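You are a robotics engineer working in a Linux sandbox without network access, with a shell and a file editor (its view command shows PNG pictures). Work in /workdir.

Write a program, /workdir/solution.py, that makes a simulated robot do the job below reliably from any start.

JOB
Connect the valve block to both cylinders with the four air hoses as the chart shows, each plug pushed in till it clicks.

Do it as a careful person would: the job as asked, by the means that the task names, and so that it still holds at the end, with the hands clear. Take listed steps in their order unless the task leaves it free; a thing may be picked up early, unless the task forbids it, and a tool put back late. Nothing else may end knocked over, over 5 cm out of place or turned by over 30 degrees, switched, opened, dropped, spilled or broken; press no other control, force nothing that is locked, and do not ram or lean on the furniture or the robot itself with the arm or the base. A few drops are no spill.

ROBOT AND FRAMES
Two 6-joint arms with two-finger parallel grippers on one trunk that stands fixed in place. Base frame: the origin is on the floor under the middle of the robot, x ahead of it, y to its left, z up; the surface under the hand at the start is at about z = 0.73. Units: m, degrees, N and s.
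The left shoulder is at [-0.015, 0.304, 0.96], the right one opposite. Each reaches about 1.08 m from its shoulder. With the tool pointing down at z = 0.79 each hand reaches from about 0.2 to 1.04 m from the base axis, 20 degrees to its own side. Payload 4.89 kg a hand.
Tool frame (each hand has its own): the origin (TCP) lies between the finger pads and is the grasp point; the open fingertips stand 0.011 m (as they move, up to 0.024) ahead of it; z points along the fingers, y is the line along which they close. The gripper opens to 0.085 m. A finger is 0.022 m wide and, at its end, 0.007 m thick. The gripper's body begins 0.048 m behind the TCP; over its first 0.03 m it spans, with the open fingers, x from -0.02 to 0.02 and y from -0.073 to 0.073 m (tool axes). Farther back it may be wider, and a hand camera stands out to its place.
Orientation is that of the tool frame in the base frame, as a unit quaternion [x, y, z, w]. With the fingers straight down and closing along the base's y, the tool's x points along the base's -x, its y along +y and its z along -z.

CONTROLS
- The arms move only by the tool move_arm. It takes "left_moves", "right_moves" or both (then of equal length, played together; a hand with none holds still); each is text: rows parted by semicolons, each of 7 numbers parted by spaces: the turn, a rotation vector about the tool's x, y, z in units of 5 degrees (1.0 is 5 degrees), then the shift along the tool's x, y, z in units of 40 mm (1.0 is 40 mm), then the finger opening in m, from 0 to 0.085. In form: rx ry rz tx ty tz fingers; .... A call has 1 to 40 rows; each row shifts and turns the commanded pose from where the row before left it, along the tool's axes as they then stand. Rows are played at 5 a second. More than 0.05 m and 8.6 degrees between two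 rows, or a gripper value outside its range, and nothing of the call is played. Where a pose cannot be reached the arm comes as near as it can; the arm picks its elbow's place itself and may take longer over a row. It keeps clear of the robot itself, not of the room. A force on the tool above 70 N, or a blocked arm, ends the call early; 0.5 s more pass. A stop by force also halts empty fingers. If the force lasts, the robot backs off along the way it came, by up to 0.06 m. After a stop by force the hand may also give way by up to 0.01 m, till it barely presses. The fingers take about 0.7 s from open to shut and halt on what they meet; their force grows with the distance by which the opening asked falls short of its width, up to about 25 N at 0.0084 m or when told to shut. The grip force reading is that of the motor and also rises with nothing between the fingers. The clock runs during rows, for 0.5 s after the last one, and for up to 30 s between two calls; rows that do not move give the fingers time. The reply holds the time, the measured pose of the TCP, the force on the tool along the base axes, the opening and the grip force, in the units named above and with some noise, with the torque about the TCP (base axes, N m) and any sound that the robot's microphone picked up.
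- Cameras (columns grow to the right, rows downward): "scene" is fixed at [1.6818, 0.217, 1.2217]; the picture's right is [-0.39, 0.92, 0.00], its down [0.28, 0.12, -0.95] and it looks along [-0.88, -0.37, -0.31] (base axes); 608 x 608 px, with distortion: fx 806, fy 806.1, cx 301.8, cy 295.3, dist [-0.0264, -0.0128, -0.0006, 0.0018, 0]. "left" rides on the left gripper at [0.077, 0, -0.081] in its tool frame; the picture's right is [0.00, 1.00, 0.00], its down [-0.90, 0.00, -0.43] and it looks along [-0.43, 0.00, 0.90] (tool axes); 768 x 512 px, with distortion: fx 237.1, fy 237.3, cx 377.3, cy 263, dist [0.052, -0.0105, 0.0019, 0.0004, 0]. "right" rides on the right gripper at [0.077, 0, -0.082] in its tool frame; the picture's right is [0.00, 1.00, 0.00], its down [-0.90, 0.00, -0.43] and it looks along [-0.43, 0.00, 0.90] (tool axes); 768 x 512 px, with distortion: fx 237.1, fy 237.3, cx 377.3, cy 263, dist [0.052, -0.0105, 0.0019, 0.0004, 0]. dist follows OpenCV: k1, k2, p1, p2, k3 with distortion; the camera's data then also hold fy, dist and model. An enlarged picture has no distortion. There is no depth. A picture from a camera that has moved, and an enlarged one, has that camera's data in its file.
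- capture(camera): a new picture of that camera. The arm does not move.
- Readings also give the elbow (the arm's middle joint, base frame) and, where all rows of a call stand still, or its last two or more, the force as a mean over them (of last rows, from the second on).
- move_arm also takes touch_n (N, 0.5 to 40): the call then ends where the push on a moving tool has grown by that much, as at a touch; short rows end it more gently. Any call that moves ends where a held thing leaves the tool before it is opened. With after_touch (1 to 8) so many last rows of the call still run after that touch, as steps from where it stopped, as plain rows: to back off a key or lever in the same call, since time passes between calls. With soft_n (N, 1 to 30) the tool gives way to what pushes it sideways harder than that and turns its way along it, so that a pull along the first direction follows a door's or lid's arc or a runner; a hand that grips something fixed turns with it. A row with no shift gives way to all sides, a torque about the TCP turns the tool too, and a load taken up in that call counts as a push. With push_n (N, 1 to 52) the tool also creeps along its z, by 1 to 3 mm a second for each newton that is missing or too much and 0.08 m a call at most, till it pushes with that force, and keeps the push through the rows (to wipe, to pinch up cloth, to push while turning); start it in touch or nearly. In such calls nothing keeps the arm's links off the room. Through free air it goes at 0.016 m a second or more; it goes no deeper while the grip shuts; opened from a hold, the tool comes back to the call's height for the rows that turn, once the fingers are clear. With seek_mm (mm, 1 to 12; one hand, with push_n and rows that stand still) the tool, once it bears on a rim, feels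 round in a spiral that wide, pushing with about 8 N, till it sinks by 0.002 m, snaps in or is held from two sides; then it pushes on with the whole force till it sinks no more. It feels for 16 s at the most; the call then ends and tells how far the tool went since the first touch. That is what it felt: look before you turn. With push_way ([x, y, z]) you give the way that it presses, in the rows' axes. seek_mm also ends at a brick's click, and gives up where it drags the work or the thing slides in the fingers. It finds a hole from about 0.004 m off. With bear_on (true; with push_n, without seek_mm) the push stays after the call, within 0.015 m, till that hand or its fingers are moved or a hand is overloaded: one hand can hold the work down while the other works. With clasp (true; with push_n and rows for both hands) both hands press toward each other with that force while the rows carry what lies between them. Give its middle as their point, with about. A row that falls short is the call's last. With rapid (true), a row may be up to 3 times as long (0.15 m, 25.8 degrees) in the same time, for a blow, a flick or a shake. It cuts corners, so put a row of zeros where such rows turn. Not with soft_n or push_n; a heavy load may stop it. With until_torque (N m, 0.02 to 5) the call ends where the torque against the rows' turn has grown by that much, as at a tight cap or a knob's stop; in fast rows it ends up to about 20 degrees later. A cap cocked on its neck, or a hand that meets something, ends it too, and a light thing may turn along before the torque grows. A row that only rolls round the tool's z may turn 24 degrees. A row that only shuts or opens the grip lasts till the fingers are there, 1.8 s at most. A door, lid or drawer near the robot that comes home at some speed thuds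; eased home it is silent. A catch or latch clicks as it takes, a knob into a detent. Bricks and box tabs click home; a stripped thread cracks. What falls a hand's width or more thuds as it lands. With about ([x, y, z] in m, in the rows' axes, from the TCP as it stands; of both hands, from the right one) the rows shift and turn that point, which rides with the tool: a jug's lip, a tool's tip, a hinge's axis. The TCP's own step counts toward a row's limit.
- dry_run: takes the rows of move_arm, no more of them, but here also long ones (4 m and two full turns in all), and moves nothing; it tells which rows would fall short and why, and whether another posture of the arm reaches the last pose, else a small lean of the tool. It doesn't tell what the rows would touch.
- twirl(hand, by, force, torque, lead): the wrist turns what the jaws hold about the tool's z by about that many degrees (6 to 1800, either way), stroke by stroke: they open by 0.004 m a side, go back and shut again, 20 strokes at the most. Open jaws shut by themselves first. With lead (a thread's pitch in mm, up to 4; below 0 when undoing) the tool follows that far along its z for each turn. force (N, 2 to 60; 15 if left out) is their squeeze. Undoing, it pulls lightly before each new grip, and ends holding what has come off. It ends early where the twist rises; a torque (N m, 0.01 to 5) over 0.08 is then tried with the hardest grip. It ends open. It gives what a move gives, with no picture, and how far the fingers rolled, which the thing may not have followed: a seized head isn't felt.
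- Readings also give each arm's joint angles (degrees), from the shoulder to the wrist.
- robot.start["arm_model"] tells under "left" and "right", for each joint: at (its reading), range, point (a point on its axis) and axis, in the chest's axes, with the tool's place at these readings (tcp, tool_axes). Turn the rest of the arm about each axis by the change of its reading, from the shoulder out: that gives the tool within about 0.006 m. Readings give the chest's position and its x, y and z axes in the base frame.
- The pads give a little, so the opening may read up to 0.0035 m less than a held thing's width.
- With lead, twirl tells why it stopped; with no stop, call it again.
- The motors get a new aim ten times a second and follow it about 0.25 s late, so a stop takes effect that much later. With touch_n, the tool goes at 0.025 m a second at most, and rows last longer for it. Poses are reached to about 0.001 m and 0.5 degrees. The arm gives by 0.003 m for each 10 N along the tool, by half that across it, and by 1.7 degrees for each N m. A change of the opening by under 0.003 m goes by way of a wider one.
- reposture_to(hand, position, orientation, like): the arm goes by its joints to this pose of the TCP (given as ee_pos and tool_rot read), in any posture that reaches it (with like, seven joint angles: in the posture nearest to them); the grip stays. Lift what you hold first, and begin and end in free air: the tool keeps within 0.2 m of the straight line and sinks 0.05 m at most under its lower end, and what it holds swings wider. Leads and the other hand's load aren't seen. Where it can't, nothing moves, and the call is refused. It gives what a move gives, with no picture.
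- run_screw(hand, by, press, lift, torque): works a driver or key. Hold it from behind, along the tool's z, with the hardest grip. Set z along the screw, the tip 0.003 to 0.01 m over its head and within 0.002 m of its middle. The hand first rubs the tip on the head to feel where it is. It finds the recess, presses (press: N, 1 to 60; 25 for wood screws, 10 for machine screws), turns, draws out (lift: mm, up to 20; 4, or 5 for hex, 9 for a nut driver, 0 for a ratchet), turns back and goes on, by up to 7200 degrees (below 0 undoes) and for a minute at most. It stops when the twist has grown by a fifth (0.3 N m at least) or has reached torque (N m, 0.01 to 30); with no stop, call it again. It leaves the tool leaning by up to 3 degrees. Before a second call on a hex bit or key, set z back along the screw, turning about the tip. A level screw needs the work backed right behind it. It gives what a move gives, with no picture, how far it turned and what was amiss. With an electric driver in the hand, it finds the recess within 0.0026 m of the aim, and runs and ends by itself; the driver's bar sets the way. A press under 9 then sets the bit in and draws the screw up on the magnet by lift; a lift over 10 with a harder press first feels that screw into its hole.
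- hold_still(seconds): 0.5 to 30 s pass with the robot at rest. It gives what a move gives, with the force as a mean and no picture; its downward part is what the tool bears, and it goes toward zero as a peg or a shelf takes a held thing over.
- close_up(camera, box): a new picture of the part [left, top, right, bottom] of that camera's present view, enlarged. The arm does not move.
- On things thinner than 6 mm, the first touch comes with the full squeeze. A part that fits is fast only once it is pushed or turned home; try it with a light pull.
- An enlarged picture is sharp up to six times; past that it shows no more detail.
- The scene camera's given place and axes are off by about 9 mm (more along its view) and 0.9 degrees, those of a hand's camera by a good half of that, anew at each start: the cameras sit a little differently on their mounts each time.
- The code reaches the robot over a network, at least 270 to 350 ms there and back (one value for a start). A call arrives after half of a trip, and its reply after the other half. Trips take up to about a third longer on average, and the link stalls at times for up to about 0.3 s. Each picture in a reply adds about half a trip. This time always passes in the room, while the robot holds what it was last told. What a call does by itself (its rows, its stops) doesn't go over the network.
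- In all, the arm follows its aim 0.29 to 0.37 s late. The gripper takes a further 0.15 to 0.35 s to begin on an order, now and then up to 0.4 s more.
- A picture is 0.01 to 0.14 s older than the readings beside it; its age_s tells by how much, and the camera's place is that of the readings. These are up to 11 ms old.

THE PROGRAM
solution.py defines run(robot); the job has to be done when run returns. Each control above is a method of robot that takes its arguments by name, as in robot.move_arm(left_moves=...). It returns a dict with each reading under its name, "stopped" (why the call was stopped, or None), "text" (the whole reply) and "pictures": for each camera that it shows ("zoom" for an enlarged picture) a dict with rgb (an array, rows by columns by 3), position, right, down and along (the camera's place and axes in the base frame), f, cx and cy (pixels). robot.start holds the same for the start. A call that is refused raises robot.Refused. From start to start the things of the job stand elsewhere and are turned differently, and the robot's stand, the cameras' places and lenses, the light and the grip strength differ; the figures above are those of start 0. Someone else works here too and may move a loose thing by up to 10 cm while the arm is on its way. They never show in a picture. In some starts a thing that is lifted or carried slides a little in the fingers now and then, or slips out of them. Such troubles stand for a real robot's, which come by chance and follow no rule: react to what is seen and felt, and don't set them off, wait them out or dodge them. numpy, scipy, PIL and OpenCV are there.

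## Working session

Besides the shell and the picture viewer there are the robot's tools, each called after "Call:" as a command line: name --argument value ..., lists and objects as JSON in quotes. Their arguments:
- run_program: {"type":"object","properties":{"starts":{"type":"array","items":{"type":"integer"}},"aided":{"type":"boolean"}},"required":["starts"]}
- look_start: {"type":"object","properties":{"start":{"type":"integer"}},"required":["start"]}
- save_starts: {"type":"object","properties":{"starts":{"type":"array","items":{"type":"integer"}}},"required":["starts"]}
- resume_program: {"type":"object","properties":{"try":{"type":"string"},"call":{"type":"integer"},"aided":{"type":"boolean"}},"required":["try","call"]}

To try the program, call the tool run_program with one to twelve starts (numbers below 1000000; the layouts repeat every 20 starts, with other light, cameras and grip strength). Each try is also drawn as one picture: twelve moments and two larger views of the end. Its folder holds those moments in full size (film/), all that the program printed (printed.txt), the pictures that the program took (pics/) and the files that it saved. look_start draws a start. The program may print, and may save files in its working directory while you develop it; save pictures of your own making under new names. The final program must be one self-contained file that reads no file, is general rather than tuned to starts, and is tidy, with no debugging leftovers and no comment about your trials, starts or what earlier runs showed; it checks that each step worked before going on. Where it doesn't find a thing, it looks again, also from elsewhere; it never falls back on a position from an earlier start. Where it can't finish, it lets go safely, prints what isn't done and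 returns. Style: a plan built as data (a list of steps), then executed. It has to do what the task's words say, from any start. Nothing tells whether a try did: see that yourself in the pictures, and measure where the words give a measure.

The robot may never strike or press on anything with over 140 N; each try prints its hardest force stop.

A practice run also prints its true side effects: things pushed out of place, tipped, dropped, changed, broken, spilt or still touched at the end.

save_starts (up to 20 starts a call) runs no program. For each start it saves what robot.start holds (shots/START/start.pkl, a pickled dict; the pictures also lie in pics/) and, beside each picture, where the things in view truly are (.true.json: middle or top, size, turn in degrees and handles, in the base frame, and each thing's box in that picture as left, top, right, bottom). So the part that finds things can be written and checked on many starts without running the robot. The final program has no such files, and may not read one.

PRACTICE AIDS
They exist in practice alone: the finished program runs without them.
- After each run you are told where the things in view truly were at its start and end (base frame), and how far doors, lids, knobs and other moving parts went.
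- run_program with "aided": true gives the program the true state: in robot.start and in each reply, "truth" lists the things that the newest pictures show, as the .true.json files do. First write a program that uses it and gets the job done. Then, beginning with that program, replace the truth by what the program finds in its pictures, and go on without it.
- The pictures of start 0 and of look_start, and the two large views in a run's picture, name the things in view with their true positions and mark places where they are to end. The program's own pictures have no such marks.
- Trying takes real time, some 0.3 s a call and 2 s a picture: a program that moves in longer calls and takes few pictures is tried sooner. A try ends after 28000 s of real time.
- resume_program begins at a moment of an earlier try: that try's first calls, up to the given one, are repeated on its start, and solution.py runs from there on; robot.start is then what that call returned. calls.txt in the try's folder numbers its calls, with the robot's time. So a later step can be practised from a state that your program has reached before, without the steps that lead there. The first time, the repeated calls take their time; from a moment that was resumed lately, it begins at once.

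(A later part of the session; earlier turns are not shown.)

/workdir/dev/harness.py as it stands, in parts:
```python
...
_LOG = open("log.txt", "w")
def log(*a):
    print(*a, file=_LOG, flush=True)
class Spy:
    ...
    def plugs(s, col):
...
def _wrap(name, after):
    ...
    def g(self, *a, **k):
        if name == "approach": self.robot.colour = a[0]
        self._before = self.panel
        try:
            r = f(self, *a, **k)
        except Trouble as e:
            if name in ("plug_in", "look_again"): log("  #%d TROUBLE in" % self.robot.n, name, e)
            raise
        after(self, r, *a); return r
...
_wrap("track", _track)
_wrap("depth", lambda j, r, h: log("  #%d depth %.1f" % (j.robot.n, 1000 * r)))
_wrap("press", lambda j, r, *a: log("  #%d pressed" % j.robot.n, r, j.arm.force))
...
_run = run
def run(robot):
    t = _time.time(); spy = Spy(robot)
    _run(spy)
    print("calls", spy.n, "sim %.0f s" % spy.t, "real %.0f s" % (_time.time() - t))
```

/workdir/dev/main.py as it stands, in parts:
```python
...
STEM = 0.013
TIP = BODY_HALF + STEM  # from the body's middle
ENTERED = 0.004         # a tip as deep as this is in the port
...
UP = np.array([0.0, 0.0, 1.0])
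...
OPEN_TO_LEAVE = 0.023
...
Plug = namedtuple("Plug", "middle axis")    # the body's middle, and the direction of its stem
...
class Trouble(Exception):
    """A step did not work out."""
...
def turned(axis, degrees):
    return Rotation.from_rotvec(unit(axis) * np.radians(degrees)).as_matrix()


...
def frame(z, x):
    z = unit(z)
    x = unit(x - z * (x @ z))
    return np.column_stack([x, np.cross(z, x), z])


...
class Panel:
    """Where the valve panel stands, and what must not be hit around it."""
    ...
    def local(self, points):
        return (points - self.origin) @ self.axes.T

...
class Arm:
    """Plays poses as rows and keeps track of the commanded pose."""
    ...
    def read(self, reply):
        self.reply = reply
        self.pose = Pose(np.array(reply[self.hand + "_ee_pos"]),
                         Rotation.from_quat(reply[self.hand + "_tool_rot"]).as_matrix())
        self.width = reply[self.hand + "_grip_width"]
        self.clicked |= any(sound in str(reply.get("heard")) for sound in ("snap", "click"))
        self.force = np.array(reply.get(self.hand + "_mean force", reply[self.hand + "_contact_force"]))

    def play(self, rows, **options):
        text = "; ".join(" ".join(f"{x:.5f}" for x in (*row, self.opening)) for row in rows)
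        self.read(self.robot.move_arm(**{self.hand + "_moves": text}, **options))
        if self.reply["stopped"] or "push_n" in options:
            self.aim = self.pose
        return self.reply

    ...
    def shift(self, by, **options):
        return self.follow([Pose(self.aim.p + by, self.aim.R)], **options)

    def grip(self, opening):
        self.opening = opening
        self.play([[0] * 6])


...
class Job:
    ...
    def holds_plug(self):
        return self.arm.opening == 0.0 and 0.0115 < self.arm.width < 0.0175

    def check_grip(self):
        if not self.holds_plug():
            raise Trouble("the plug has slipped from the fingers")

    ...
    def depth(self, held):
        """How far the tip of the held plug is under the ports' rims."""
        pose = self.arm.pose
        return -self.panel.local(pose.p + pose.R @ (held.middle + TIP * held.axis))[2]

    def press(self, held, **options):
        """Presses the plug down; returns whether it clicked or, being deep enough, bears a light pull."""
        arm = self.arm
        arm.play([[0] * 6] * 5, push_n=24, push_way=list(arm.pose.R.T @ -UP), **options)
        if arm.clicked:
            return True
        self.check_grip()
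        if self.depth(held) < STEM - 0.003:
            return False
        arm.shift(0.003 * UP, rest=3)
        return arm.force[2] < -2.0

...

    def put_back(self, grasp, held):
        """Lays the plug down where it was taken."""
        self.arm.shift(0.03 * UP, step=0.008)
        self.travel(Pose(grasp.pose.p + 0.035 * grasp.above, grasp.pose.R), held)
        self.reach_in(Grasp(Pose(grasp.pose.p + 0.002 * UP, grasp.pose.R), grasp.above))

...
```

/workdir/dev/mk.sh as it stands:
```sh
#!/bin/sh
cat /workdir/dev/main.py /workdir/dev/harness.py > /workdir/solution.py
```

```bash
cd /workdir; ls runs | tail -5; grep -h "move_arm\|depth\|pressed\|DONE\|TROUBLE\|track" runs/015_start8/log.txt | cut -c1-170 | head -70
```

```text
014_start9
015_start12
015_start13
015_start14
015_start8
  #13 track 7 7 by [0. 0.] 0.00 at [0. 0.] 0.00 err [-0.1  0.6]
  #15 track 8 8 by [0. 0.] 0.00 at [0. 0.] 0.00 err [-0.1  0.6]
  #25 track 3 4 by [0. 0.] 0.00 at [0. 0.] 0.00 err [-0.1  0.6]
  #26 depth -8.3
   #27 move_arm {'touch_n': 8} the force on the tool changed by as much as was asked; the commanded p heard: None [] F [1.1, 0.5, 0.5]
  #27 depth 9.1
   #28 move_arm {'push_n': 24}  heard: snap [] F [-4.9, 1.4, 22.3]
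  #28 pressed True [-3.2  0.7 14.2]
#30 t=64 DONE red A
  #32 track 6 6 by [0. 0.] 0.00 at [0. 0.] 0.00 err [-0.1  0.6]
  #34 track 6 7 by [0. 0.] 0.00 at [0. 0.] 0.00 err [-0.1  0.6]
  #44 track 5 3 by [0. 0.] 0.00 at [0. 0.] 0.00 err [-0.1  0.6]
  #45 depth -6.8
   #46 move_arm {'touch_n': 8} the force on the tool changed by as much as was asked; the commanded p heard: None [] F [1.1, -1.4, 0.5]
  #46 depth 8.6
   #47 move_arm {'push_n': 24}  heard: snap [] F [-6.5, -0.8, 22.1]
  #47 pressed True [-4.8 -0.1 14.8]
#49 t=103 DONE red 1
  #51 track 5 8 by [0. 0.] 0.00 at [0. 0.] 0.00 err [-0.1  0.6]
  #53 track 6 6 by [0. 0.] 0.00 at [0. 0.] 0.00 err [-0.1  0.6]
  #63 track 4 3 by [0. 0.] 0.00 at [0. 0.] 0.00 err [-0.1  0.6]
  #64 depth -8.5
   #65 move_arm {'touch_n': 8} the force on the tool changed by as much as was asked; the commanded p heard: None [] F [1.2, -0.8, 0.9]
  #65 depth 9.6
   #66 move_arm {'push_n': 24}  heard: snap [] F [-3.6, 0.9, 20.6]
  #66 pressed True [-2.2  1.5 14.4]
#68 t=145 DONE white C
  #70 track 5 8 by [0. 0.] 0.00 at [0. 0.] 0.00 err [-0.1  0.6]
  #72 track 5 5 by [0. 0.] 0.00 at [0. 0.] 0.00 err [-0.1  0.6]
  #82 track 4 5 by [0. 0.] 0.00 at [0. 0.] 0.00 err [-0.1  0.6]
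  #83 depth -7.6
   #84 move_arm {'touch_n': 8} the force on the tool changed by as much as was asked; the commanded p heard: None [] F [1.0, -0.2, -0.2]
  #84 depth 8.7
   #85 move_arm {'push_n': 24}  heard: snap [] F [-3.1, 2.5, 22.0]
  #85 pressed True [-3.4  2.5 14. ]
#87 t=185 DONE white 4
  #89 track 4 7 by [0. 0.] 0.00 at [0. 0.] 0.00 err [-0.1  0.6]
  #91 track 4 6 by [0. 0.] 0.00 at [0. 0.] 0.00 err [-0.1  0.6]
  #101 track 0 0 by [0. 0.] 0.00 at [0. 0.] 0.00 err [-0.1  0.6]
  #102 depth -7.8
   #103 move_arm {'touch_n': 8} the force on the tool changed by as much as was asked; the commanded p heard: None [] F [0.4, -1.0, -0.4]
  #103 depth 9.2
   #104 move_arm {'push_n': 24}  heard: snap [] F [-0.9, -0.2, 20.2]
  #104 pressed True [ 0.4  0.5 14.1]
#106 t=230 DONE blue B
  #108 track 3 6 by [0. 0.] 0.00 at [0. 0.] 0.00 err [-0.1  0.6]
  #110 track 3 5 by [0. 0.] 0.00 at [0. 0.] 0.00 err [-0.1  0.6]
  #120 track 3 4 by [0. 0.] 0.00 at [0. 0.] 0.00 err [-0.1  0.6]
  #121 depth -8.9
   #122 move_arm {'touch_n': 8} the force on the tool changed by as much as was asked; the commanded p heard: None [] F [-0.1, -0.1, -0.8]
  #122 depth 9.2
   #123 move_arm {'push_n': 24}  heard: snap [] F [-3.9, 1.8, 21.5]
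  #123 pressed True [-4.   2.3 14.3]
#125 t=271 DONE blue 2
  #127 track 2 7 by [0. 0.] 0.00 at [0. 0.] 0.00 err [-0.1  0.6]
  #129 track 2 6 by [0. 0.] 0.00 at [0. 0.] 0.00 err [-0.1  0.6]
  #139 track 1 3 by [0. 0.] 0.00 at [0. 0.] 0.00 err [-0.1  0.6]
  #140 depth -7.5
   #141 move_arm {'touch_n': 8} the force on the tool changed by as much as was asked; the commanded p heard: None [] F [0.7, -0.3, 0.0]
  #141 depth 9.4
   #142 move_arm {'push_n': 24}  heard: snap [] F [-2.6, -1.2, 21.9]
  #142 pressed True [-2.   0.2 14.5]
#144 t=315 DONE yellow D
  #146 track 1 5 by [0. 0.] 0.00 at [0. 0.] 0.00 err [-0.1  0.6]
  #148 track 1 5 by [0. 0.] 0.00 at [0. 0.] 0.00 err [-0.1  0.6]
  #158 track 1 4 by [0. 0.] 0.00 at [0. 0.] 0.00 err [-0.1  0.6]
  #159 depth -9.0
   #160 move_arm {'touch_n': 8} the force on the tool changed by as much as was asked; the commanded p heard: None [] F [0.8, -0.2, -1.0]
  #160 depth 9.4
   #161 move_arm {'push_n': 24}  heard: snap [] F [-2.4, 0.4, 21.7]
```

```bash
cd /workdir; grep -c seek_mm runs/015_*/log.txt; grep -h "TROUBLE" runs/015_*/log.txt; grep -h "track" runs/015_*/log.txt | grep -v "by \[0. 0.\] 0.00" | cut -c1-150; grep -h "track 0 0" runs/015_*/log.txt | wc -l; grep -h -B3 -A2 seek_mm runs/015_*/log.txt | cut -c1-200 | head -40; sed -n 24,34p runs/015_start8/calls.txt
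```

```text
runs/015_start12/log.txt:0
runs/015_start13/log.txt:0
runs/015_start14/log.txt:0
runs/015_start8/log.txt:0
6
24 50.8 s move_arm
25 51.1 s capture
26 53.3 s move_arm
27 58.6 s move_arm
28 60.6 s move_arm
29 62.6 s move_arm
30 64.1 s move_arm
31 66.4 s move_arm
32 66.8 s capture
33 69.3 s move_arm
34 69.7 s capture
```

```bash
cd /workdir; cat dev/main.py > solution.py; cat >> solution.py <<'E'

def run(robot):
    np.set_printoptions(precision=1, suppress=True)
    arm = Arm(robot, "left"); arm.opening = 0.0; p0 = arm.pose.p
    def show(t): print(t, (arm.pose.p - p0) * 1000, arm.reply["left_contact_force"], arm.width, arm.reply.get("heard"))
    arm.play([[0] * 6] * 5, push_n=24, push_way=list(arm.pose.R.T @ -UP)); show("push"); print(arm.reply["text"][-900:])
    arm.play([[0] * 6] * 2); show("still")
    arm.grip(0.023); show("open")
    arm.play([[0] * 6] * 2); show("still")
E
```

```text
(no output)
```

Call:
resume_program --try "015_start8" --call 27

```text
start 8: the program ran to its end; ended at 66 s after 4 calls; force stops 0; side effects: none; picture: runs/016_start8/film.png
truly, at the start (base frame, m): red air hose middle [0.762, 0.404, 0.744]; red hose plug middle [0.856, 0.501, 0.747], turned 160.0 degrees; red hose plug middle [0.668, 0.307, 0.747], turned -56.0 degrees; blue air hose middle [0.73, 0.435, 0.744]; blue hose plug middle [0.824, 0.533, 0.747], turned -55.0 degrees; blue hose plug middle [0.636, 0.338, 0.747], turned 174.0 degrees; yellow air hose middle [0.48, 0.177, 0.744]; yellow hose plug middle [0.574, 0.274, 0.747], turned -175.0 degrees; yellow hose plug middle [0.385, 0.079, 0.747], turned -55.0 degrees; white air hose middle [0.512, 0.145, 0.744]; white hose plug middle [0.606, 0.243, 0.747], turned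 -49.0 degrees; white hose plug middle [0.418, 0.048, 0.747], turned 151.0 degrees; hose chart middle [0.821, 0.085, 0.903], turned -134.0 degrees; valve panel middle [0.713, 0.201, 0.762], turned -134.0 degrees; hose kit board middle [0.672, 0.241, 0.735], turned -134.0 degrees
truly, at the end (base frame, m): red air hose middle [0.773, 0.263, 0.811]; red hose plug middle [0.848, 0.28, 0.793], turned -47.0 degrees; red hose plug middle [0.67, 0.298, 0.75], turned 70.0 degrees; blue air hose middle [0.73, 0.435, 0.744]; blue hose plug middle [0.824, 0.533, 0.747], turned -41.0 degrees; blue hose plug middle [0.636, 0.338, 0.747], turned 135.0 degrees; yellow air hose middle [0.48, 0.177, 0.744]; yellow hose plug middle [0.574, 0.274, 0.747], turned -39.0 degrees; yellow hose plug middle [0.385, 0.079, 0.747], turned 133.0 degrees; white air hose middle [0.512, 0.145, 0.744]; white hose plug middle [0.606, 0.243, 0.747], turned -39.0 degrees; white hose plug middle [0.418, 0.048, 0.747], turned 133.0 degrees; valve panel middle [0.713, 0.201, 0.762], turned -134.0 degrees; hose kit board middle [0.672, 0.241, 0.735], turned -134.0 degrees; hose chart middle [0.821, 0.085, 0.903], turned -134.0 degrees; data button middle [0.983, 0.629, 0.751], turned -135.0 degrees
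push [-0.1  0.1 -5.7] [-4.8, 0.0, 21.9] 0.0138 snap
time: 60.6
left_ee_pos: [0.8343, 0.2926, 0.8113]
left_tool_rot: [0.348, 0.853, -0.146, 0.361]
left_contact_force: [-4.8, 0.0, 21.9]
left_mean force: [-2.75, 0.77, 14.1]
left_wrist_torque: [-0.27, -0.2, -0.1]
left_grip_width: 0.0138
left_finger_force: 20.7
left_joint angles: [-11.3, 48.1, 0.0, 95.3, 173.4, 53.8, -45.7]
left_elbow: [0.3725, 0.4747, 1.2459]
right_ee_pos: [0.3112, -0.1608, 1.151]
right_tool_rot: [0.0, 1.0, 0.0, 0.0]
right_contact_force: [-0.2, 0.2, 0.8]
right_mean force: [0.03, 0.24, 0.01]
right_wrist_torque: [0.0, 0.01, -0.02]
right_grip_width: 0.0852
right_finger_force: 0.1
right_joint angles: [24.1, -21.3, 0.0, 105.9, 84.6, 90.0, 24.1]
right_elbow: [-0.0835, -0.477, 1.3558]
left joints allow a turn about the tool's z of: [130.0, -220.0]
chest position: [-0.0007, -0.0001, 0.9601]
chest axes: [[1.0, 0.0, 0.0007], [0.0, 1.0, 0.0002], [-0.0007, -0.0002, 1.0]]
heard: snap
still [-0.1  0.1 -5.8] [-4.6, 1.6, 21.6] 0.0138 None
open [-0.2  0.2 -5.7] [0.4, 0.0, 0.5] 0.0233 None
still [-0.1  0.1 -5.7] [0.4, -0.1, 0.6] 0.0233 None
```

```bash
cd /workdir; cat dev/main.py > solution.py; cat >> solution.py <<'E'

def run(robot):
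    np.set_printoptions(precision=1, suppress=True)
    arm = Arm(robot, "left"); arm.opening = 0.0; p0 = arm.pose.p
    def show(t): print(t, (arm.pose.p - p0) * 1000, arm.reply["left_contact_force"], arm.force, arm.width, arm.reply.get("heard"), str(arm.reply["stopped"])[:30])
    def push(): arm.play([[0] * 6] * 5, push_n=24, push_way=list(arm.pose.R.T @ -UP)); show("push")
    push()
    for i in range(4):
        arm.shift(0.002 * UP, rest=3); show("up2")
    push()
    arm.grip(0.023); show("open")
    arm.grip(0.0); show("shut")
    for i in range(3):
        arm.shift(0.001 * UP, rest=3); show("up1")
    push()
    arm.shift(0.012 * UP, step=0.001, touch_n=26); show("guarded up")
    arm.grip(0.023); show("open")
E
```

```text
(no output)
```

Call:
resume_program --try "015_start8" --call 27

```text
start 8: the program ran to its end; ended at 86 s after 14 calls; force stops 0; side effects: none; picture: runs/017_start8/film.png
truly, at the start (base frame, m): red air hose middle [0.762, 0.404, 0.744]; red hose plug middle [0.856, 0.501, 0.747], turned 160.0 degrees; red hose plug middle [0.668, 0.307, 0.747], turned -56.0 degrees; blue air hose middle [0.73, 0.435, 0.744]; blue hose plug middle [0.824, 0.533, 0.747], turned -55.0 degrees; blue hose plug middle [0.636, 0.338, 0.747], turned 174.0 degrees; yellow air hose middle [0.48, 0.177, 0.744]; yellow hose plug middle [0.574, 0.274, 0.747], turned -175.0 degrees; yellow hose plug middle [0.385, 0.079, 0.747], turned -55.0 degrees; white air hose middle [0.512, 0.145, 0.744]; white hose plug middle [0.606, 0.243, 0.747], turned -49.0 degrees; white hose plug middle [0.418, 0.048, 0.747], turned 151.0 degrees; hose chart middle [0.821, 0.085, 0.903], turned -134.0 degrees; valve panel middle [0.713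, 0.201, 0.762], turned -134.0 degrees; hose kit board middle [0.672, 0.241, 0.735], turned -134.0 degrees
truly, at the end (base frame, m): red air hose middle [0.773, 0.263, 0.811]; red hose plug middle [0.848, 0.279, 0.794], turned -46.0 degrees; red hose plug middle [0.669, 0.298, 0.75], turned 69.0 degrees; blue air hose middle [0.73, 0.435, 0.744]; blue hose plug middle [0.824, 0.533, 0.747], turned -42.0 degrees; blue hose plug middle [0.636, 0.338, 0.747], turned 134.0 degrees; yellow air hose middle [0.48, 0.177, 0.744]; yellow hose plug middle [0.574, 0.274, 0.747], turned -41.0 degrees; yellow hose plug middle [0.385, 0.079, 0.747], turned 130.0 degrees; white air hose middle [0.512, 0.145, 0.744]; white hose plug middle [0.606, 0.243, 0.747], turned -41.0 degrees; white hose plug middle [0.418, 0.048, 0.747], turned 132.0 degrees; valve panel middle [0.713, 0.201, 0.762], turned -134.0 degrees; hose kit board middle [0.672, 0.241, 0.735], turned -134.0 degrees; hose chart middle [0.821, 0.085, 0.903], turned -134.0 degrees; data button middle [0.983, 0.629, 0.751], turned -135.0 degrees
push [-0.1  0.1 -5.7] [-4.8, 0.0, 21.9] [-2.8  0.8 14.1] 0.0138 snap None
up2 [-0.1  0.2 -5.7] [-2.1, -0.7, 16.4] [-2.3  0.1 16.1] 0.0138 None None
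up2 [-0.1  0.  -5.7] [-0.9, 2.2, 14.8] [-1.2  2.3 14.3] 0.0138 None None
up2 [ 0.1  0.  -5.6] [-2.7, 1.7, 11.4] [-2.9  1.8 11.3] 0.0138 None None
up2 [ 0.1  0.  -5.5] [-0.3, -0.6, 6.9] [-0.6 -0.4  7.1] 0.0138 None None
push [ 0.1  0.3 -6.5] [-3.5, -0.3, 22.4] [-3.2 -0.5 19.8] 0.0138 None None
open [ 0.   0.4 -6.5] [-0.3, 0.8, -0.2] [ 0.1 -0.2  0. ] 0.0232 None None
shut [ 0.   0.4 -6.4] [-0.2, -0.1, 0.3] [ 0.1 -0.1  0.2] 0.014 None None
up1 [ 0.   0.3 -6.5] [-2.5, -0.5, 20.8] [-2.9 -0.8 20.3] 0.014 None None
up1 [-0.1  0.1 -6.5] [-1.9, 2.1, 19.5] [-1.7  2.  19. ] 0.014 None None
up1 [-0.1  0.1 -6.5] [0.3, 0.4, 17.4] [ 0.6  0.3 16.9] 0.014 None None
push [ 0.   0.1 -8.2] [0.4, 0.4, 20.6] [ 0.2  0.1 21. ] 0.014 None None
guarded up [ 0.3 -0.2 -7.8] [3.3, 0.7, 0.0] [3.3 0.7 0. ] 0.014 None None
open [-0.7 -0.7 -6.5] [0.6, 0.0, -0.8] [ 1.1  0.4 -0.9] 0.0228 None None
```

```bash
cd /workdir; cat dev/main.py > solution.py; cat >> solution.py <<'E'

def run(robot):
    np.set_printoptions(precision=1, suppress=True)
    arm = Arm(robot, "left"); arm.opening = 0.0; p0 = arm.pose.p
    def show(t): print(t, (arm.pose.p - p0) * 1000, arm.reply["left_contact_force"], arm.force, arm.width, arm.reply.get("heard"), str(arm.reply["stopped"])[:30])
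    def push(n, rows=5): arm.play([[0] * 6] * rows, push_n=n, push_way=list(arm.pose.R.T @ -UP)); show("push %d" % n)
    for n in (8, 10, 12, 14, 16, 18): push(n)
    push(24)
    push(1)
    push(1)
    for i in range(3):
        arm.shift(0.001 * UP, rest=3); show("up1")
    arm.grip(0.023); show("open")
    arm.shift(0.02 * UP, rest=3); show("up20")
E
```

```text
(no output)
```

Call:
resume_program --try "015_start8" --call 27

```text
start 8: the program ran to its end; ended at 86 s after 14 calls; force stops 0; side effects: none; picture: runs/018_start8/film.png
truly, at the start (base frame, m): red air hose middle [0.762, 0.404, 0.744]; red hose plug middle [0.856, 0.501, 0.747], turned 160.0 degrees; red hose plug middle [0.668, 0.307, 0.747], turned -56.0 degrees; blue air hose middle [0.73, 0.435, 0.744]; blue hose plug middle [0.824, 0.533, 0.747], turned -55.0 degrees; blue hose plug middle [0.636, 0.338, 0.747], turned 174.0 degrees; yellow air hose middle [0.48, 0.177, 0.744]; yellow hose plug middle [0.574, 0.274, 0.747], turned -175.0 degrees; yellow hose plug middle [0.385, 0.079, 0.747], turned -55.0 degrees; white air hose middle [0.512, 0.145, 0.744]; white hose plug middle [0.606, 0.243, 0.747], turned -49.0 degrees; white hose plug middle [0.418, 0.048, 0.747], turned 151.0 degrees; hose chart middle [0.821, 0.085, 0.903], turned -134.0 degrees; valve panel middle [0.713, 0.201, 0.762], turned -134.0 degrees; hose kit board middle [0.672, 0.241, 0.735], turned -134.0 degrees
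truly, at the end (base frame, m): red air hose middle [0.773, 0.263, 0.811]; red hose plug middle [0.848, 0.279, 0.794], turned -46.0 degrees; red hose plug middle [0.67, 0.298, 0.75], turned 69.0 degrees; blue air hose middle [0.73, 0.435, 0.744]; blue hose plug middle [0.824, 0.533, 0.747], turned -42.0 degrees; blue hose plug middle [0.636, 0.338, 0.747], turned 135.0 degrees; yellow air hose middle [0.48, 0.177, 0.744]; yellow hose plug middle [0.574, 0.274, 0.747], turned -41.0 degrees; yellow hose plug middle [0.385, 0.079, 0.747], turned 134.0 degrees; white air hose middle [0.512, 0.145, 0.744]; white hose plug middle [0.606, 0.243, 0.747], turned -40.0 degrees; white hose plug middle [0.418, 0.048, 0.747], turned 134.0 degrees; valve panel middle [0.713, 0.201, 0.762], turned -134.0 degrees; hose kit board middle [0.672, 0.241, 0.735], turned -134.0 degrees; hose chart middle [0.821, 0.085, 0.903], turned -134.0 degrees; data button middle [0.983, 0.629, 0.751], turned -135.0 degrees
push 8 [ 0.2  0.  -0.2] [-2.3, 1.1, 7.9] [-1.5  0.2  7.2] 0.0138 None None
push 10 [ 0.1  0.1 -0.3] [-0.4, -0.1, 9.2] [-1.4 -0.1  9.3] 0.0138 None None
push 12 [ 0.2  0.2 -1.4] [-1.0, -0.3, 10.9] [-1.4 -0.5 10.8] 0.0138 None None
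push 14 [ 0.2  0.1 -5.3] [-0.7, -0.1, 10.4] [-1.2 -0.3 10.1] 0.0138 snap None
push 16 [ 0.1  0.1 -5.4] [-3.7, 1.8, 14.8] [-2.5  0.2 14.6] 0.0138 None None
push 18 [ 0.   0.2 -5.5] [-3.0, 0.3, 17.9] [-2.8 -0.2 17.5] 0.0138 None None
push 24 [ 0.   0.1 -6.5] [-2.5, -1.1, 22.9] [-3.8 -0.1 21.9] 0.0138 None None
push 1 [ 0.4 -0.3 -6.1] [0.5, 0.0, 2.5] [-0.4 -0.   5.9] 0.0138 None None
push 1 [ 0.5 -0.3 -6. ] [0.4, -0.5, 0.0] [ 0.1 -0.3  0.8] 0.0138 None None
up1 [ 0.4 -0.1 -5.8] [0.0, 0.2, -3.2] [ 0.1 -0.2 -2.6] 0.0138 None None
up1 [ 0.4 -0.3 -5.8] [0.9, 1.7, -5.7] [ 1.9  1.7 -5.9] 0.0138 None None
up1 [ 0.6 -0.4 -5.6] [-0.9, 3.6, -7.1] [-0.9  3.  -7.3] 0.0138 None None
open [ 0.7 -0.5 -5.6] [-0.2, -0.1, 0.2] [-0.2  0.1 -0.4] 0.0234 None None
up20 [-0.3 -1.  17.6] [0.7, 0.5, 0.4] [-0.3 -0.   0.5] 0.0234 None None
```

```bash
cd /workdir; python3 - <<'E'
s=open('dev/main.py').read()
i=s.index('    def press(self'); j=s.index('    def put_back')
s=s[:i]+'''    def press(self, held, force, **options):
        """Presses the plug down and eases off; returns whether it clicked or, being deep, bears a light pull."""
        arm = self.arm
        down = list(arm.pose.R.T @ -UP)
        arm.play([[0] * 6] * 6, push_n=force, push_way=down, **options)
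        if self.holds_plug():
            arm.play([[0] * 6] * 7, push_n=1, push_way=down)
        if arm.clicked:
            return True
        self.check_grip()
        if self.depth(held) < STEM - 0.002:
            return False
        arm.shift(0.002 * UP, rest=3)
        return arm.force[2] < -2.0

    def push_home(self, held):
        """Feels the plug into the port and pushes it till it clicks."""
        arm = self.arm
        arm.clicked = False
        touched = arm.shift((self.depth(held) - STEM - 0.005) * UP, step=0.001, touch_n=8)
        if not (touched or arm.clicked):
            raise Trouble("the plug met no port")
        if self.depth(held) > ENTERED and self.press(held, 20) or self.press(held, 22, seek_mm=7):
            return
        for fresh_grip in (False, True):
            if self.depth(held) < ENTERED:
                raise Trouble("the plug did not find the port")
            if fresh_grip:      # lets a plug that stands askew in the port right itself
                arm.grip(OPEN_TO_LEAVE)
                arm.grip(0.0)
            if self.press(held, 26):
                return
        raise Trouble("the plug did not click")

'''+s[j:]
open('dev/main.py','w').write(s)
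E
sh dev/mk.sh; python3 -c "import ast;ast.parse(open('/workdir/solution.py').read())"
```

```text
(no output)
```

Call:
run_program --starts '[1015,1016,1017,1018,1019,1001,1002,1003]'

```text
start 1015: the program ran to its end; ended at 392 s after 176 calls; force stops 0; side effects: none; picture: runs/019_start1015/film.png
truly, at the start (base frame, m): red air hose middle [0.857, 0.411, 0.744]; red hose plug middle [0.954, 0.505, 0.747], turned 158.0 degrees; red hose plug middle [0.759, 0.317, 0.747], turned -58.0 degrees; blue air hose middle [0.826, 0.443, 0.744]; blue hose plug middle [0.923, 0.537, 0.747], turned -57.0 degrees; blue hose plug middle [0.728, 0.35, 0.747], turned 172.0 degrees; yellow air hose middle [0.566, 0.194, 0.744]; yellow hose plug middle [0.663, 0.288, 0.747], turned -177.0 degrees; yellow hose plug middle [0.468, 0.101, 0.747], turned -57.0 degrees; white air hose middle [0.597, 0.162, 0.744]; white hose plug middle [0.694, 0.256, 0.747], turned -51.0 degrees; white hose plug middle [0.499, 0.068, 0.747], turned 148.0 degrees; hose chart middle [0.882, 0.065, 0.903], turned -133.0 degrees
truly, at the end (base frame, m): red air hose middle [0.888, 0.255, 0.865]; red hose plug middle [0.938, 0.283, 0.794], turned -46.0 degrees; red hose plug middle [0.843, 0.244, 0.794], turned 83.0 degrees; blue air hose middle [0.859, 0.266, 0.861]; blue hose plug middle [0.9, 0.322, 0.794], turned -49.0 degrees; blue hose plug middle [0.817, 0.219, 0.794], turned 89.0 degrees; yellow air hose middle [0.742, 0.156, 0.861]; yellow hose plug middle [0.791, 0.194, 0.794], turned 0.0 degrees; yellow hose plug middle [0.684, 0.115, 0.794], turned 134.0 degrees; white air hose middle [0.752, 0.126, 0.864]; white hose plug middle [0.765,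 0.169, 0.794], turned 32.0 degrees; white hose plug middle [0.721, 0.076, 0.794], turned 134.0 degrees; hose kit board middle [0.76, 0.252, 0.735], turned -136.0 degrees; valve panel middle [0.8, 0.21, 0.762], turned -136.0 degrees; hose chart middle [0.882, 0.065, 0.903], turned -133.0 degrees
All four hoses are connected.
calls 176 sim 392 s real 516 s

start 1016: the program ran to its end; ended at 387 s after 176 calls; force stops 0; side effects: none; picture: runs/019_start1016/film.png
truly, at the start (base frame, m): red air hose middle [0.723, 0.338, 0.744]; red hose plug middle [0.82, 0.433, 0.747], turned 159.0 degrees; red hose plug middle [0.626, 0.244, 0.747], turned -58.0 degrees; blue air hose middle [0.691, 0.37, 0.744]; blue hose plug middle [0.788, 0.465, 0.747], turned -56.0 degrees; blue hose plug middle [0.594, 0.276, 0.747], turned 172.0 degrees; yellow air hose middle [0.434, 0.119, 0.744]; yellow hose plug middle [0.531, 0.213, 0.747], turned -176.0 degrees; yellow hose plug middle [0.337, 0.024, 0.747], turned -56.0 degrees; white air hose middle [0.466, 0.086, 0.744]; white hose plug middle [0.562, 0.181, 0.747], turned -51.0 degrees; white hose plug middle [0.369, -0.008, 0.747], turned 149.0 degrees; hose chart middle [0.803, 0.06, 0.903], turned -135.0 degrees; valve panel middle [0.668, 0.137, 0.762], turned -136.0 degrees; hose kit board middle [0.628, 0.178, 0.735], turned -136.0 degrees
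truly, at the end (base frame, m): red air hose middle [0.755, 0.183, 0.865]; red hose plug middle [0.805, 0.211, 0.794], turned -47.0 degrees; red hose plug middle [0.71, 0.171, 0.794], turned 69.0 degrees; blue air hose middle [0.726, 0.193, 0.861]; blue hose plug middle [0.767, 0.25, 0.793], turned -46.0 degrees; blue hose plug middle [0.684, 0.145, 0.794], turned 90.0 degrees; yellow air hose middle [0.611, 0.081, 0.861]; yellow hose plug middle [0.659, 0.12, 0.793], turned -1.0 degrees; yellow hose plug middle [0.553, 0.04, 0.794], turned 136.0 degrees; white air hose middle [0.621, 0.052, 0.864]; white hose plug middle [0.633, 0.095, 0.794], turned 12.0 degrees; white hose plug middle [0.59, 0.001, 0.794], turned 136.0 degrees; hose kit board middle [0.628, 0.178, 0.735], turned -136.0 degrees; valve panel middle [0.668, 0.136, 0.762], turned -136.0 degrees; hose chart middle [0.803, 0.06, 0.903], turned -135.0 degrees
All four hoses are connected.
calls 176 sim 387 s real 523 s

start 1017: the program ran to its end; ended at 372 s after 176 calls; force stops 0; side effects: none; picture: runs/019_start1017/film.png
truly, at the start (base frame, m): red air hose middle [0.746, 0.42, 0.744]; red hose plug middle [0.835, 0.523, 0.747], turned 163.0 degrees; red hose plug middle [0.657, 0.318, 0.747], turned -53.0 degrees; blue air hose middle [0.712, 0.45, 0.744]; blue hose plug middle [0.801, 0.552, 0.747], turned -52.0 degrees; blue hose plug middle [0.623, 0.348, 0.747], turned 177.0 degrees; yellow air hose middle [0.475, 0.179, 0.744]; yellow hose plug middle [0.564, 0.281, 0.747], turned -172.0 degrees; yellow hose plug middle [0.386, 0.077, 0.747], turned -52.0 degrees; white air hose middle [0.509, 0.149, 0.744]; white hose plug middle [0.598, 0.251,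 0.747], turned -46.0 degrees; white hose plug middle [0.42, 0.047, 0.747], turned 154.0 degrees; hose chart middle [0.803, 0.06, 0.903], turned -135.0 degrees; valve panel middle [0.707, 0.215, 0.762], turned -131.0 degrees; hose kit board middle [0.663, 0.253, 0.735], turned -131.0 degrees
truly, at the end (base frame, m): red air hose middle [0.791, 0.268, 0.865]; red hose plug middle [0.838, 0.3, 0.794], turned -43.0 degrees; red hose plug middle [0.747, 0.252, 0.794], turned 85.0 degrees; blue air hose middle [0.761, 0.276, 0.861]; blue hose plug middle [0.797, 0.336, 0.794], turned -44.0 degrees; blue hose plug middle [0.723, 0.225, 0.794], turned 84.0 degrees; yellow air hose middle [0.655, 0.155, 0.861]; yellow hose plug middle [0.699, 0.198, 0.794], turned 4.0 degrees; yellow hose plug middle [0.6, 0.109, 0.794], turned 142.0 degrees; white air hose middle [0.666, 0.127, 0.864]; white hose plug middle [0.676, 0.171, 0.794], turned 9.0 degrees; white hose plug middle [0.641, 0.074, 0.794], turned 140.0 degrees; hose kit board middle [0.664, 0.253, 0.735], turned -131.0 degrees; valve panel middle [0.707, 0.215, 0.762], turned -131.0 degrees; hose chart middle [0.803, 0.06, 0.903], turned -135.0 degrees
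All four hoses are connected.
calls 176 sim 372 s real 488 s

start 1018: the program ran to its end; ended at 388 s after 176 calls; force stops 0; side effects: none; picture: runs/019_start1018/film.png
truly, at the start (base frame, m): red air hose middle [0.773, 0.387, 0.744]; red hose plug middle [0.869, 0.483, 0.747], turned 159.0 degrees; red hose plug middle [0.677, 0.291, 0.747], turned -57.0 degrees; blue air hose middle [0.741, 0.419, 0.744]; blue hose plug middle [0.837, 0.515, 0.747], turned -56.0 degrees; blue hose plug middle [0.645, 0.323, 0.747], turned 173.0 degrees; yellow air hose middle [0.487, 0.165, 0.744]; yellow hose plug middle [0.582, 0.26, 0.747], turned -176.0 degrees; yellow hose plug middle [0.391, 0.069, 0.747], turned -56.0 degrees; white air hose middle [0.518, 0.133, 0.744]; white hose plug middle [0.614, 0.229, 0.747], turned -50.0 degrees; white hose plug middle [0.422, 0.037, 0.747], turned 150.0 degrees; hose chart middle [0.8, 0.056, 0.903], turned -134.0 degrees; valve panel middle [0.721, 0.185, 0.762], turned -135.0 degrees; hose kit board middle [0.68, 0.226, 0.735], turned -135.0 degrees
truly, at the end (base frame, m): red air hose middle [0.808, 0.232, 0.865]; red hose plug middle [0.857, 0.261, 0.794], turned -46.0 degrees; red hose plug middle [0.763, 0.22, 0.794], turned 75.0 degrees; blue air hose middle [0.778, 0.243, 0.861]; blue hose plug middle [0.819, 0.299, 0.794], turned -46.0 degrees; blue hose plug middle [0.737, 0.194, 0.794], turned 89.0 degrees; yellow air hose middle [0.665, 0.129, 0.86]; yellow hose plug middle [0.712, 0.169, 0.794], turned -1.0 degrees; yellow hose plug middle [0.606, 0.087, 0.794], turned 136.0 degrees; white air hose middle [0.674, 0.101, 0.864]; white hose plug middle [0.686, 0.143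, 0.794], turned 25.0 degrees; white hose plug middle [0.644, 0.049, 0.794], turned 136.0 degrees; hose kit board middle [0.68, 0.226, 0.735], turned -135.0 degrees; valve panel middle [0.721, 0.185, 0.762], turned -135.0 degrees; hose chart middle [0.8, 0.056, 0.903], turned -134.0 degrees
All four hoses are connected.
calls 176 sim 387 s real 521 s

start 1019: the program ran to its end; ended at 382 s after 176 calls; force stops 0; side effects: none; picture: runs/019_start1019/film.png
truly, at the start (base frame, m): red air hose middle [0.788, 0.415, 0.744]; red hose plug middle [0.888, 0.506, 0.747], turned 157.0 degrees; red hose plug middle [0.688, 0.324, 0.747], turned -60.0 degrees; blue air hose middle [0.758, 0.448, 0.744]; blue hose plug middle [0.858, 0.539, 0.747], turned -58.0 degrees; blue hose plug middle [0.657, 0.357, 0.747], turned 170.0 degrees; yellow air hose middle [0.491, 0.206, 0.744]; yellow hose plug middle [0.591, 0.297, 0.747], turned -178.0 degrees; yellow hose plug middle [0.391, 0.114, 0.747], turned -58.0 degrees; white air hose middle [0.522, 0.172, 0.744]; white hose plug middle [0.622, 0.264, 0.747], turned -53.0 degrees; white hose plug middle [0.421, 0.081, 0.747], turned 147.0 degrees; hose chart middle [0.865, 0.113, 0.903], turned -136.0 degrees; valve panel middle [0.726, 0.215, 0.762], turned -138.0 degrees; hose kit board middle [0.687, 0.258, 0.735], turned -138.0 degrees
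truly, at the end (base frame, m): red air hose middle [0.815, 0.258, 0.865]; red hose plug middle [0.865, 0.285, 0.794], turned -48.0 degrees; red hose plug middle [0.769, 0.247, 0.794], turned 68.0 degrees; blue air hose middle [0.786, 0.269, 0.861]; blue hose plug middle [0.829, 0.325, 0.794], turned -49.0 degrees; blue hose plug middle [0.743, 0.223, 0.794], turned 84.0 degrees; yellow air hose middle [0.667, 0.162, 0.861]; yellow hose plug middle [0.716, 0.199, 0.794], turned -3.0 degrees; yellow hose plug middle [0.607, 0.122, 0.794], turned 133.0 degrees; white air hose middle [0.676, 0.131, 0.864]; white hose plug middle [0.69, 0.175, 0.793], turned 3.0 degrees; white hose plug middle [0.644, 0.083, 0.794], turned 134.0 degrees; hose kit board middle [0.687, 0.258, 0.735], turned -138.0 degrees; valve panel middle [0.726, 0.215, 0.762], turned -138.0 degrees; hose chart middle [0.865, 0.113, 0.903], turned -136.0 degrees
All four hoses are connected.
calls 176 sim 382 s real 495 s

start 1001: the program ran to its end; ended at 387 s after 176 calls; force stops 0; side effects: none; picture: runs/019_start1001/film.png
truly, at the start (base frame, m): red air hose middle [0.75, 0.401, 0.744]; red hose plug middle [0.845, 0.498, 0.747], turned 160.0 degrees; red hose plug middle [0.655, 0.304, 0.747], turned -56.0 degrees; blue air hose middle [0.718, 0.433, 0.744]; blue hose plug middle [0.812, 0.53, 0.747], turned -55.0 degrees; blue hose plug middle [0.623, 0.336, 0.747], turned 174.0 degrees; yellow air hose middle [0.466, 0.175, 0.744]; yellow hose plug middle [0.561, 0.272, 0.747], turned -175.0 degrees; yellow hose plug middle [0.372, 0.078, 0.747], turned -55.0 degrees; white air hose middle [0.499, 0.144, 0.744]; white hose plug middle [0.593, 0.241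, 0.747], turned -49.0 degrees; white hose plug middle [0.404, 0.047, 0.747], turned 150.0 degrees; hose chart middle [0.816, 0.078, 0.903], turned -136.0 degrees; valve panel middle [0.7, 0.199, 0.762], turned -134.0 degrees; hose kit board middle [0.659, 0.239, 0.735], turned -134.0 degrees
truly, at the end (base frame, m): red air hose middle [0.787, 0.247, 0.865]; red hose plug middle [0.835, 0.277, 0.794], turned -45.0 degrees; red hose plug middle [0.742, 0.234, 0.794], turned 73.0 degrees; blue air hose middle [0.758, 0.257, 0.861]; blue hose plug middle [0.797, 0.314, 0.793], turned -45.0 degrees; blue hose plug middle [0.717, 0.208, 0.794], turned 91.0 degrees; yellow air hose middle [0.644, 0.143, 0.861]; yellow hose plug middle [0.691, 0.182, 0.794], turned 1.0 degrees; yellow hose plug middle [0.587, 0.099, 0.794], turned 138.0 degrees; white air hose middle [0.655, 0.112, 0.864]; white hose plug middle [0.666, 0.156, 0.794], turned 14.0 degrees; white hose plug middle [0.626, 0.062, 0.794], turned 136.0 degrees; hose kit board middle [0.659, 0.239, 0.735], turned -134.0 degrees; valve panel middle [0.7, 0.198, 0.762], turned -134.0 degrees; hose chart middle [0.816, 0.078, 0.903], turned -136.0 degrees
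All four hoses are connected.
calls 176 sim 386 s real 516 s

start 1002: the program ran to its end; ended at 394 s after 176 calls; force stops 0; side effects: none; picture: runs/019_start1002/film.png
truly, at the start (base frame, m): red air hose middle [0.718, 0.397, 0.744]; red hose plug middle [0.808, 0.498, 0.747], turned 163.0 degrees; red hose plug middle [0.629, 0.295, 0.747], turned -53.0 degrees; blue air hose middle [0.685, 0.426, 0.744]; blue hose plug middle [0.774, 0.528, 0.747], turned -52.0 degrees; blue hose plug middle [0.595, 0.324, 0.747], turned 177.0 degrees; yellow air hose middle [0.447, 0.155, 0.744]; yellow hose plug middle [0.537, 0.257, 0.747], turned -172.0 degrees; yellow hose plug middle [0.358, 0.053, 0.747], turned -52.0 degrees; white air hose middle [0.481, 0.126, 0.744]; white hose plug middle [0.57, 0.228, 0.747], turned -46.0 degrees; white hose plug middle [0.392, 0.024, 0.747], turned 153.0 degrees; hose chart middle [0.82, 0.083, 0.903], turned -134.0 degrees; valve panel middle [0.68, 0.191, 0.762], turned -131.0 degrees; hose kit board middle [0.636, 0.229, 0.735], turned -131.0 degrees
truly, at the end (base frame, m): red air hose middle [0.762, 0.244, 0.865]; red hose plug middle [0.81, 0.277, 0.794], turned -43.0 degrees; red hose plug middle [0.719, 0.229, 0.794], turned 82.0 degrees; blue air hose middle [0.733, 0.252, 0.861]; blue hose plug middle [0.769, 0.312, 0.794], turned -43.0 degrees; blue hose plug middle [0.695, 0.202, 0.794], turned 95.0 degrees; yellow air hose middle [0.627, 0.133, 0.861]; yellow hose plug middle [0.671, 0.175, 0.794], turned 3.0 degrees; yellow hose plug middle [0.572, 0.086, 0.794], turned 141.0 degrees; white air hose middle [0.639, 0.103, 0.864]; white hose plug middle [0.648, 0.147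, 0.794], turned 10.0 degrees; white hose plug middle [0.612, 0.051, 0.794], turned 140.0 degrees; hose kit board middle [0.636, 0.23, 0.735], turned -131.0 degrees; valve panel middle [0.68, 0.191, 0.762], turned -131.0 degrees; hose chart middle [0.82, 0.083, 0.903], turned -134.0 degrees
All four hoses are connected.
calls 176 sim 393 s real 527 s

start 1003: the program ran to its end; ended at 376 s after 176 calls; force stops 0; side effects: none; picture: runs/019_start1003/film.png
truly, at the start (base frame, m): red air hose middle [0.74, 0.378, 0.744]; red hose plug middle [0.838, 0.471, 0.747], turned 158.0 degrees; red hose plug middle [0.642, 0.284, 0.747], turned -58.0 degrees; blue air hose middle [0.709, 0.41, 0.744]; blue hose plug middle [0.807, 0.504, 0.747], turned -57.0 degrees; blue hose plug middle [0.611, 0.317, 0.747], turned 172.0 degrees; yellow air hose middle [0.449, 0.162, 0.744]; yellow hose plug middle [0.547, 0.255, 0.747], turned -177.0 degrees; yellow hose plug middle [0.351, 0.068, 0.747], turned -57.0 degrees; white air hose middle [0.48, 0.129, 0.744]; white hose plug middle [0.578, 0.223, 0.747], turned -51.0 degrees; white hose plug middle [0.382, 0.036, 0.747], turned 148.0 degrees; hose chart middle [0.794, 0.054, 0.903], turned -134.0 degrees; valve panel middle [0.683, 0.177, 0.762], turned -136.0 degrees; hose kit board middle [0.643, 0.219, 0.735], turned -136.0 degrees
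truly, at the end (base frame, m): red air hose middle [0.771, 0.223, 0.865]; red hose plug middle [0.821, 0.25, 0.794], turned -48.0 degrees; red hose plug middle [0.726, 0.211, 0.794], turned 89.0 degrees; blue air hose middle [0.742, 0.233, 0.861]; blue hose plug middle [0.784, 0.289, 0.794], turned -48.0 degrees; blue hose plug middle [0.7, 0.186, 0.794], turned 87.0 degrees; yellow air hose middle [0.627, 0.121, 0.861]; yellow hose plug middle [0.674, 0.161, 0.794], turned -2.0 degrees; yellow hose plug middle [0.567, 0.082, 0.794], turned 135.0 degrees; white air hose middle [0.635, 0.093, 0.864]; white hose plug middle [0.648, 0.136, 0.794], turned 11.0 degrees; white hose plug middle [0.604, 0.043, 0.794], turned 135.0 degrees; hose kit board middle [0.643, 0.219, 0.735], turned -136.0 degrees; valve panel middle [0.683, 0.177, 0.762], turned -136.0 degrees; hose chart middle [0.794, 0.054, 0.903], turned -134.0 degrees
All four hoses are connected.
calls 176 sim 375 s real 503 s
```

```bash
cd /workdir; cp dev/main.py dev/main_v2.py; grep -c seek_mm runs/019_*/log.txt | tr '\n' ' '; grep -h "TROUBLE" runs/019_*/log.txt; grep -h "track" runs/019_*/log.txt | grep -v "by \[0. 0.\] 0.00" | cut -c1-150; grep -h -A1 "touch_n" runs/019_*/log.txt | grep depth | awk '{print $3}' | sort -n | tr '\n' ' '; echo; grep -h "took" runs/019_*/log.txt | awk '{print $NF}' | sort | uniq -c; grep -h " look" runs/019_*/log.txt | sed 's/.*misfit//' | awk '{print $1}' | sort -n | uniq -c | tr '\n' ' '; grep -h " look" runs/019_*/log.txt | awk '{print $NF}' | sort -n | head -8 | tr '\n' ' '; cat dev/t_mc.py
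```

```text
runs/019_start1001/log.txt:1 runs/019_start1002/log.txt:0 runs/019_start1003/log.txt:1 runs/019_start1015/log.txt:1 runs/019_start1016/log.txt:0 runs/019_start1017/log.txt:0 runs/019_start1018/log.txt:3 runs/019_start1019/log.txt:1 0.4 0.6 1.2 2.0 2.2 3.1 3.1 7.0 7.6 7.8 7.9 8.0 8.2 8.2 8.3 8.3 8.3 8.4 8.4 8.5 8.5 8.5 8.5 8.6 8.6 8.6 8.6 8.6 8.7 8.7 8.8 8.8 8.9 8.9 8.9 9.0 9.1 9.1 9.1 9.1 9.1 9.2 9.2 9.3 9.3 9.3 9.3 9.3 9.4 9.4 9.5 9.5 9.5 9.5 9.6 9.6 9.6 9.7 9.8 9.9 9.9 9.9 10.1 10.6 
      4 0.0137
      6 0.0138
      8 0.0139
     14 0.0140
     14 0.0141
      2 0.0142
      1 0.0143
      3 0.0144
      1 0.0145
      2 0.0146
      4 0.0147
      3 0.0149
      1 0.0151
      1 0.0152
     43 0.3      46 0.4      40 0.5      20 0.6      18 0.7       7 0.8       9 0.9       5 1.0       2 1.1       2 1.2 0.49 0.49 0.49 0.50 0.50 0.50 0.50 0.50 import sys; A=sys.argv[1:]; exec(open('dev/t_plan.py').read().split('for s in map')[0])
rng=np.random.default_rng(0)
for s in map(int,A):
    d,c,u,v,T=layout(s); rb=Fake(d); j=Job(rb); j.find_kit(); j.panel=P=Panel(c+[0,0,.784],np.arctan2(u[1],u[0])); j.choose_arm()
    for port,first,pos in (('1','A',(43,98,-33)),('4','C',(-24,81,-31)),('2','B',(30,130,-33)),('3','D',(-30,130,-33))):
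        j.seated[first]='x'; row=[]
        for az in range(0,360,30):
            t=time.time(); a=np.radians(az); pl=Plug(P.at(*np.array(pos)/1000),unit(P.u*np.cos(a)+P.v*np.sin(a)-.42*UP)); g=j.plan_grasp(pl,port)
            row.append('%d:'%az+('%.0f/%.0f/%.0f'%(angle_between(g.pose.R[:,2],-g.above),angle_between(g.above,frame(pl.axis,UP)[:,0]),90-angle_between(g.pose.R[:,1],pl.axis)) if g else '--(%.0fs)'%(time.time()-t)))
        print(s,port,*row); j.seated[port]='x'
```

```bash
cd /workdir; cat > dev/faults.py <<'E'

# ================= injected faults (practice only)
FAULT = dict(drop=DROP_, slide=SLIDE_, jump=JUMP_)
_rng = None
_carry, _pinch, _follow, _approach = Job.carry, Job.pinch, Arm.follow, Job.approach
def rng(j):
    global _rng
    if _rng is None: _rng = np.random.default_rng(int(abs(j.robot.start["pictures"]["scene"]["position"][0]) * 1e4 + j.robot.start["pictures"]["scene"]["f"] * 10) + SEED_)
    return _rng
def follow(arm, poses, **k):
    at = getattr(arm, "drop_at", None)
    if at is not None and len(poses) > 2:
        arm.drop_at = None
        _follow(arm, poses[:max(1, int(at * len(poses) + 0.5))], **k)
        log("   INJECT drop at %.2f" % at, arm.job.panel.local(arm.pose.p) * 1000)
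        arm.grip(0.02); arm.play([[0] * 6] * 2); arm.grip(0.0)
        return "the held thing left the tool"
    return _follow(arm, poses, **k)
def jump(j, what):
    r = rng(j); d = r.uniform(0.01, 0.09); a = r.uniform(0, 6.28); y = r.uniform(-0.25, 0.25)
    j.panel = Panel(j.panel.at(d * np.cos(a), abs(d * np.sin(a))), j.panel.yaw + y); log("   INJECT jump", what, "%.0f mm %.0f deg" % (d * 1000, np.degrees(y)))
def carry(j, port, held, way):
    j.arm.job = j; r = rng(j); j.drops = getattr(j, "drops", 0)
    if r.random() < FAULT["drop"] and j.drops < 7: j.arm.drop_at = min(1, r.uniform(0, 1.15)); j.drops += 1
    elif r.random() < FAULT["jump"]: jump(j, "carry")
    return _carry(j, port, held, way)
def pinch(j, plug, grasp):
    h = _pinch(j, plug, grasp); r = rng(j)
    if r.random() < FAULT["slide"]:
        a = r.uniform(-14, 14); d = r.uniform(-0.005, 0.005, 3) * [1, 0, 1]; R = turned([0, 1, 0], a)
        n = Plug(h.middle + d, R @ h.axis); log("   INJECT slide %.0f deg" % a, d * 1000, "tip off", (n.middle + TIP * n.axis - h.middle - TIP * h.axis) @ frame(h.axis, np.array([1., 0, 0])) * 1000); h = n
    return h
def approach(j, colour, port):
    if rng(j).random() < FAULT["jump"]: jump(j, "search")
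    return _approach(j, colour, port)
Job.carry, Job.pinch, Arm.follow, Job.approach = carry, pinch, follow, approach
E
cat > dev/mkf.sh <<'E'
#!/bin/sh
# mkf.sh drop slide jump seed
cd /workdir; cat dev/main.py dev/harness.py > solution.py; sed "s/DROP_/$1/;s/SLIDE_/$2/;s/JUMP_/$3/;s/SEED_/${4:-0}/" dev/faults.py >> solution.py
E
python3 - <<'E'
h=open('/workdir/dev/harness.py').read()
h=h.replace('''        if name == "approach": self.robot.colour = a[0]
''','''        if name == "approach": self.robot.colour = a[0]
        if name == "loose_plugs": log("    truth", [(self.panel.local(p.middle).round(3) * 1000, (self.panel.axes @ p.axis * 100).round().astype(int)) for p, _ in self.robot.plugs(a[0])].__repr__().replace("array", ""))
''').replace('_wrap("depth", lambda j, r, h: log("  #%d depth %.1f" % (j.robot.n, 1000 * r)))','_wrap("depth", lambda j, r, h: r > -0.005 and log("  #%d depth %.1f" % (j.robot.n, 1000 * r)))')
h=h.replace('''    _run(spy)
''','''    import contextlib
    with contextlib.redirect_stdout(_LOG): _run(spy)
    print(open("log.txt").read().splitlines()[-1] if _LOG.flush() is None else "")
''')
open('/workdir/dev/harness.py','w').write(h)
E
sh dev/mkf.sh 0.5 0 0; python3 -c "import ast;ast.parse(open('/workdir/solution.py').read())"
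```

```text
(no output)
```

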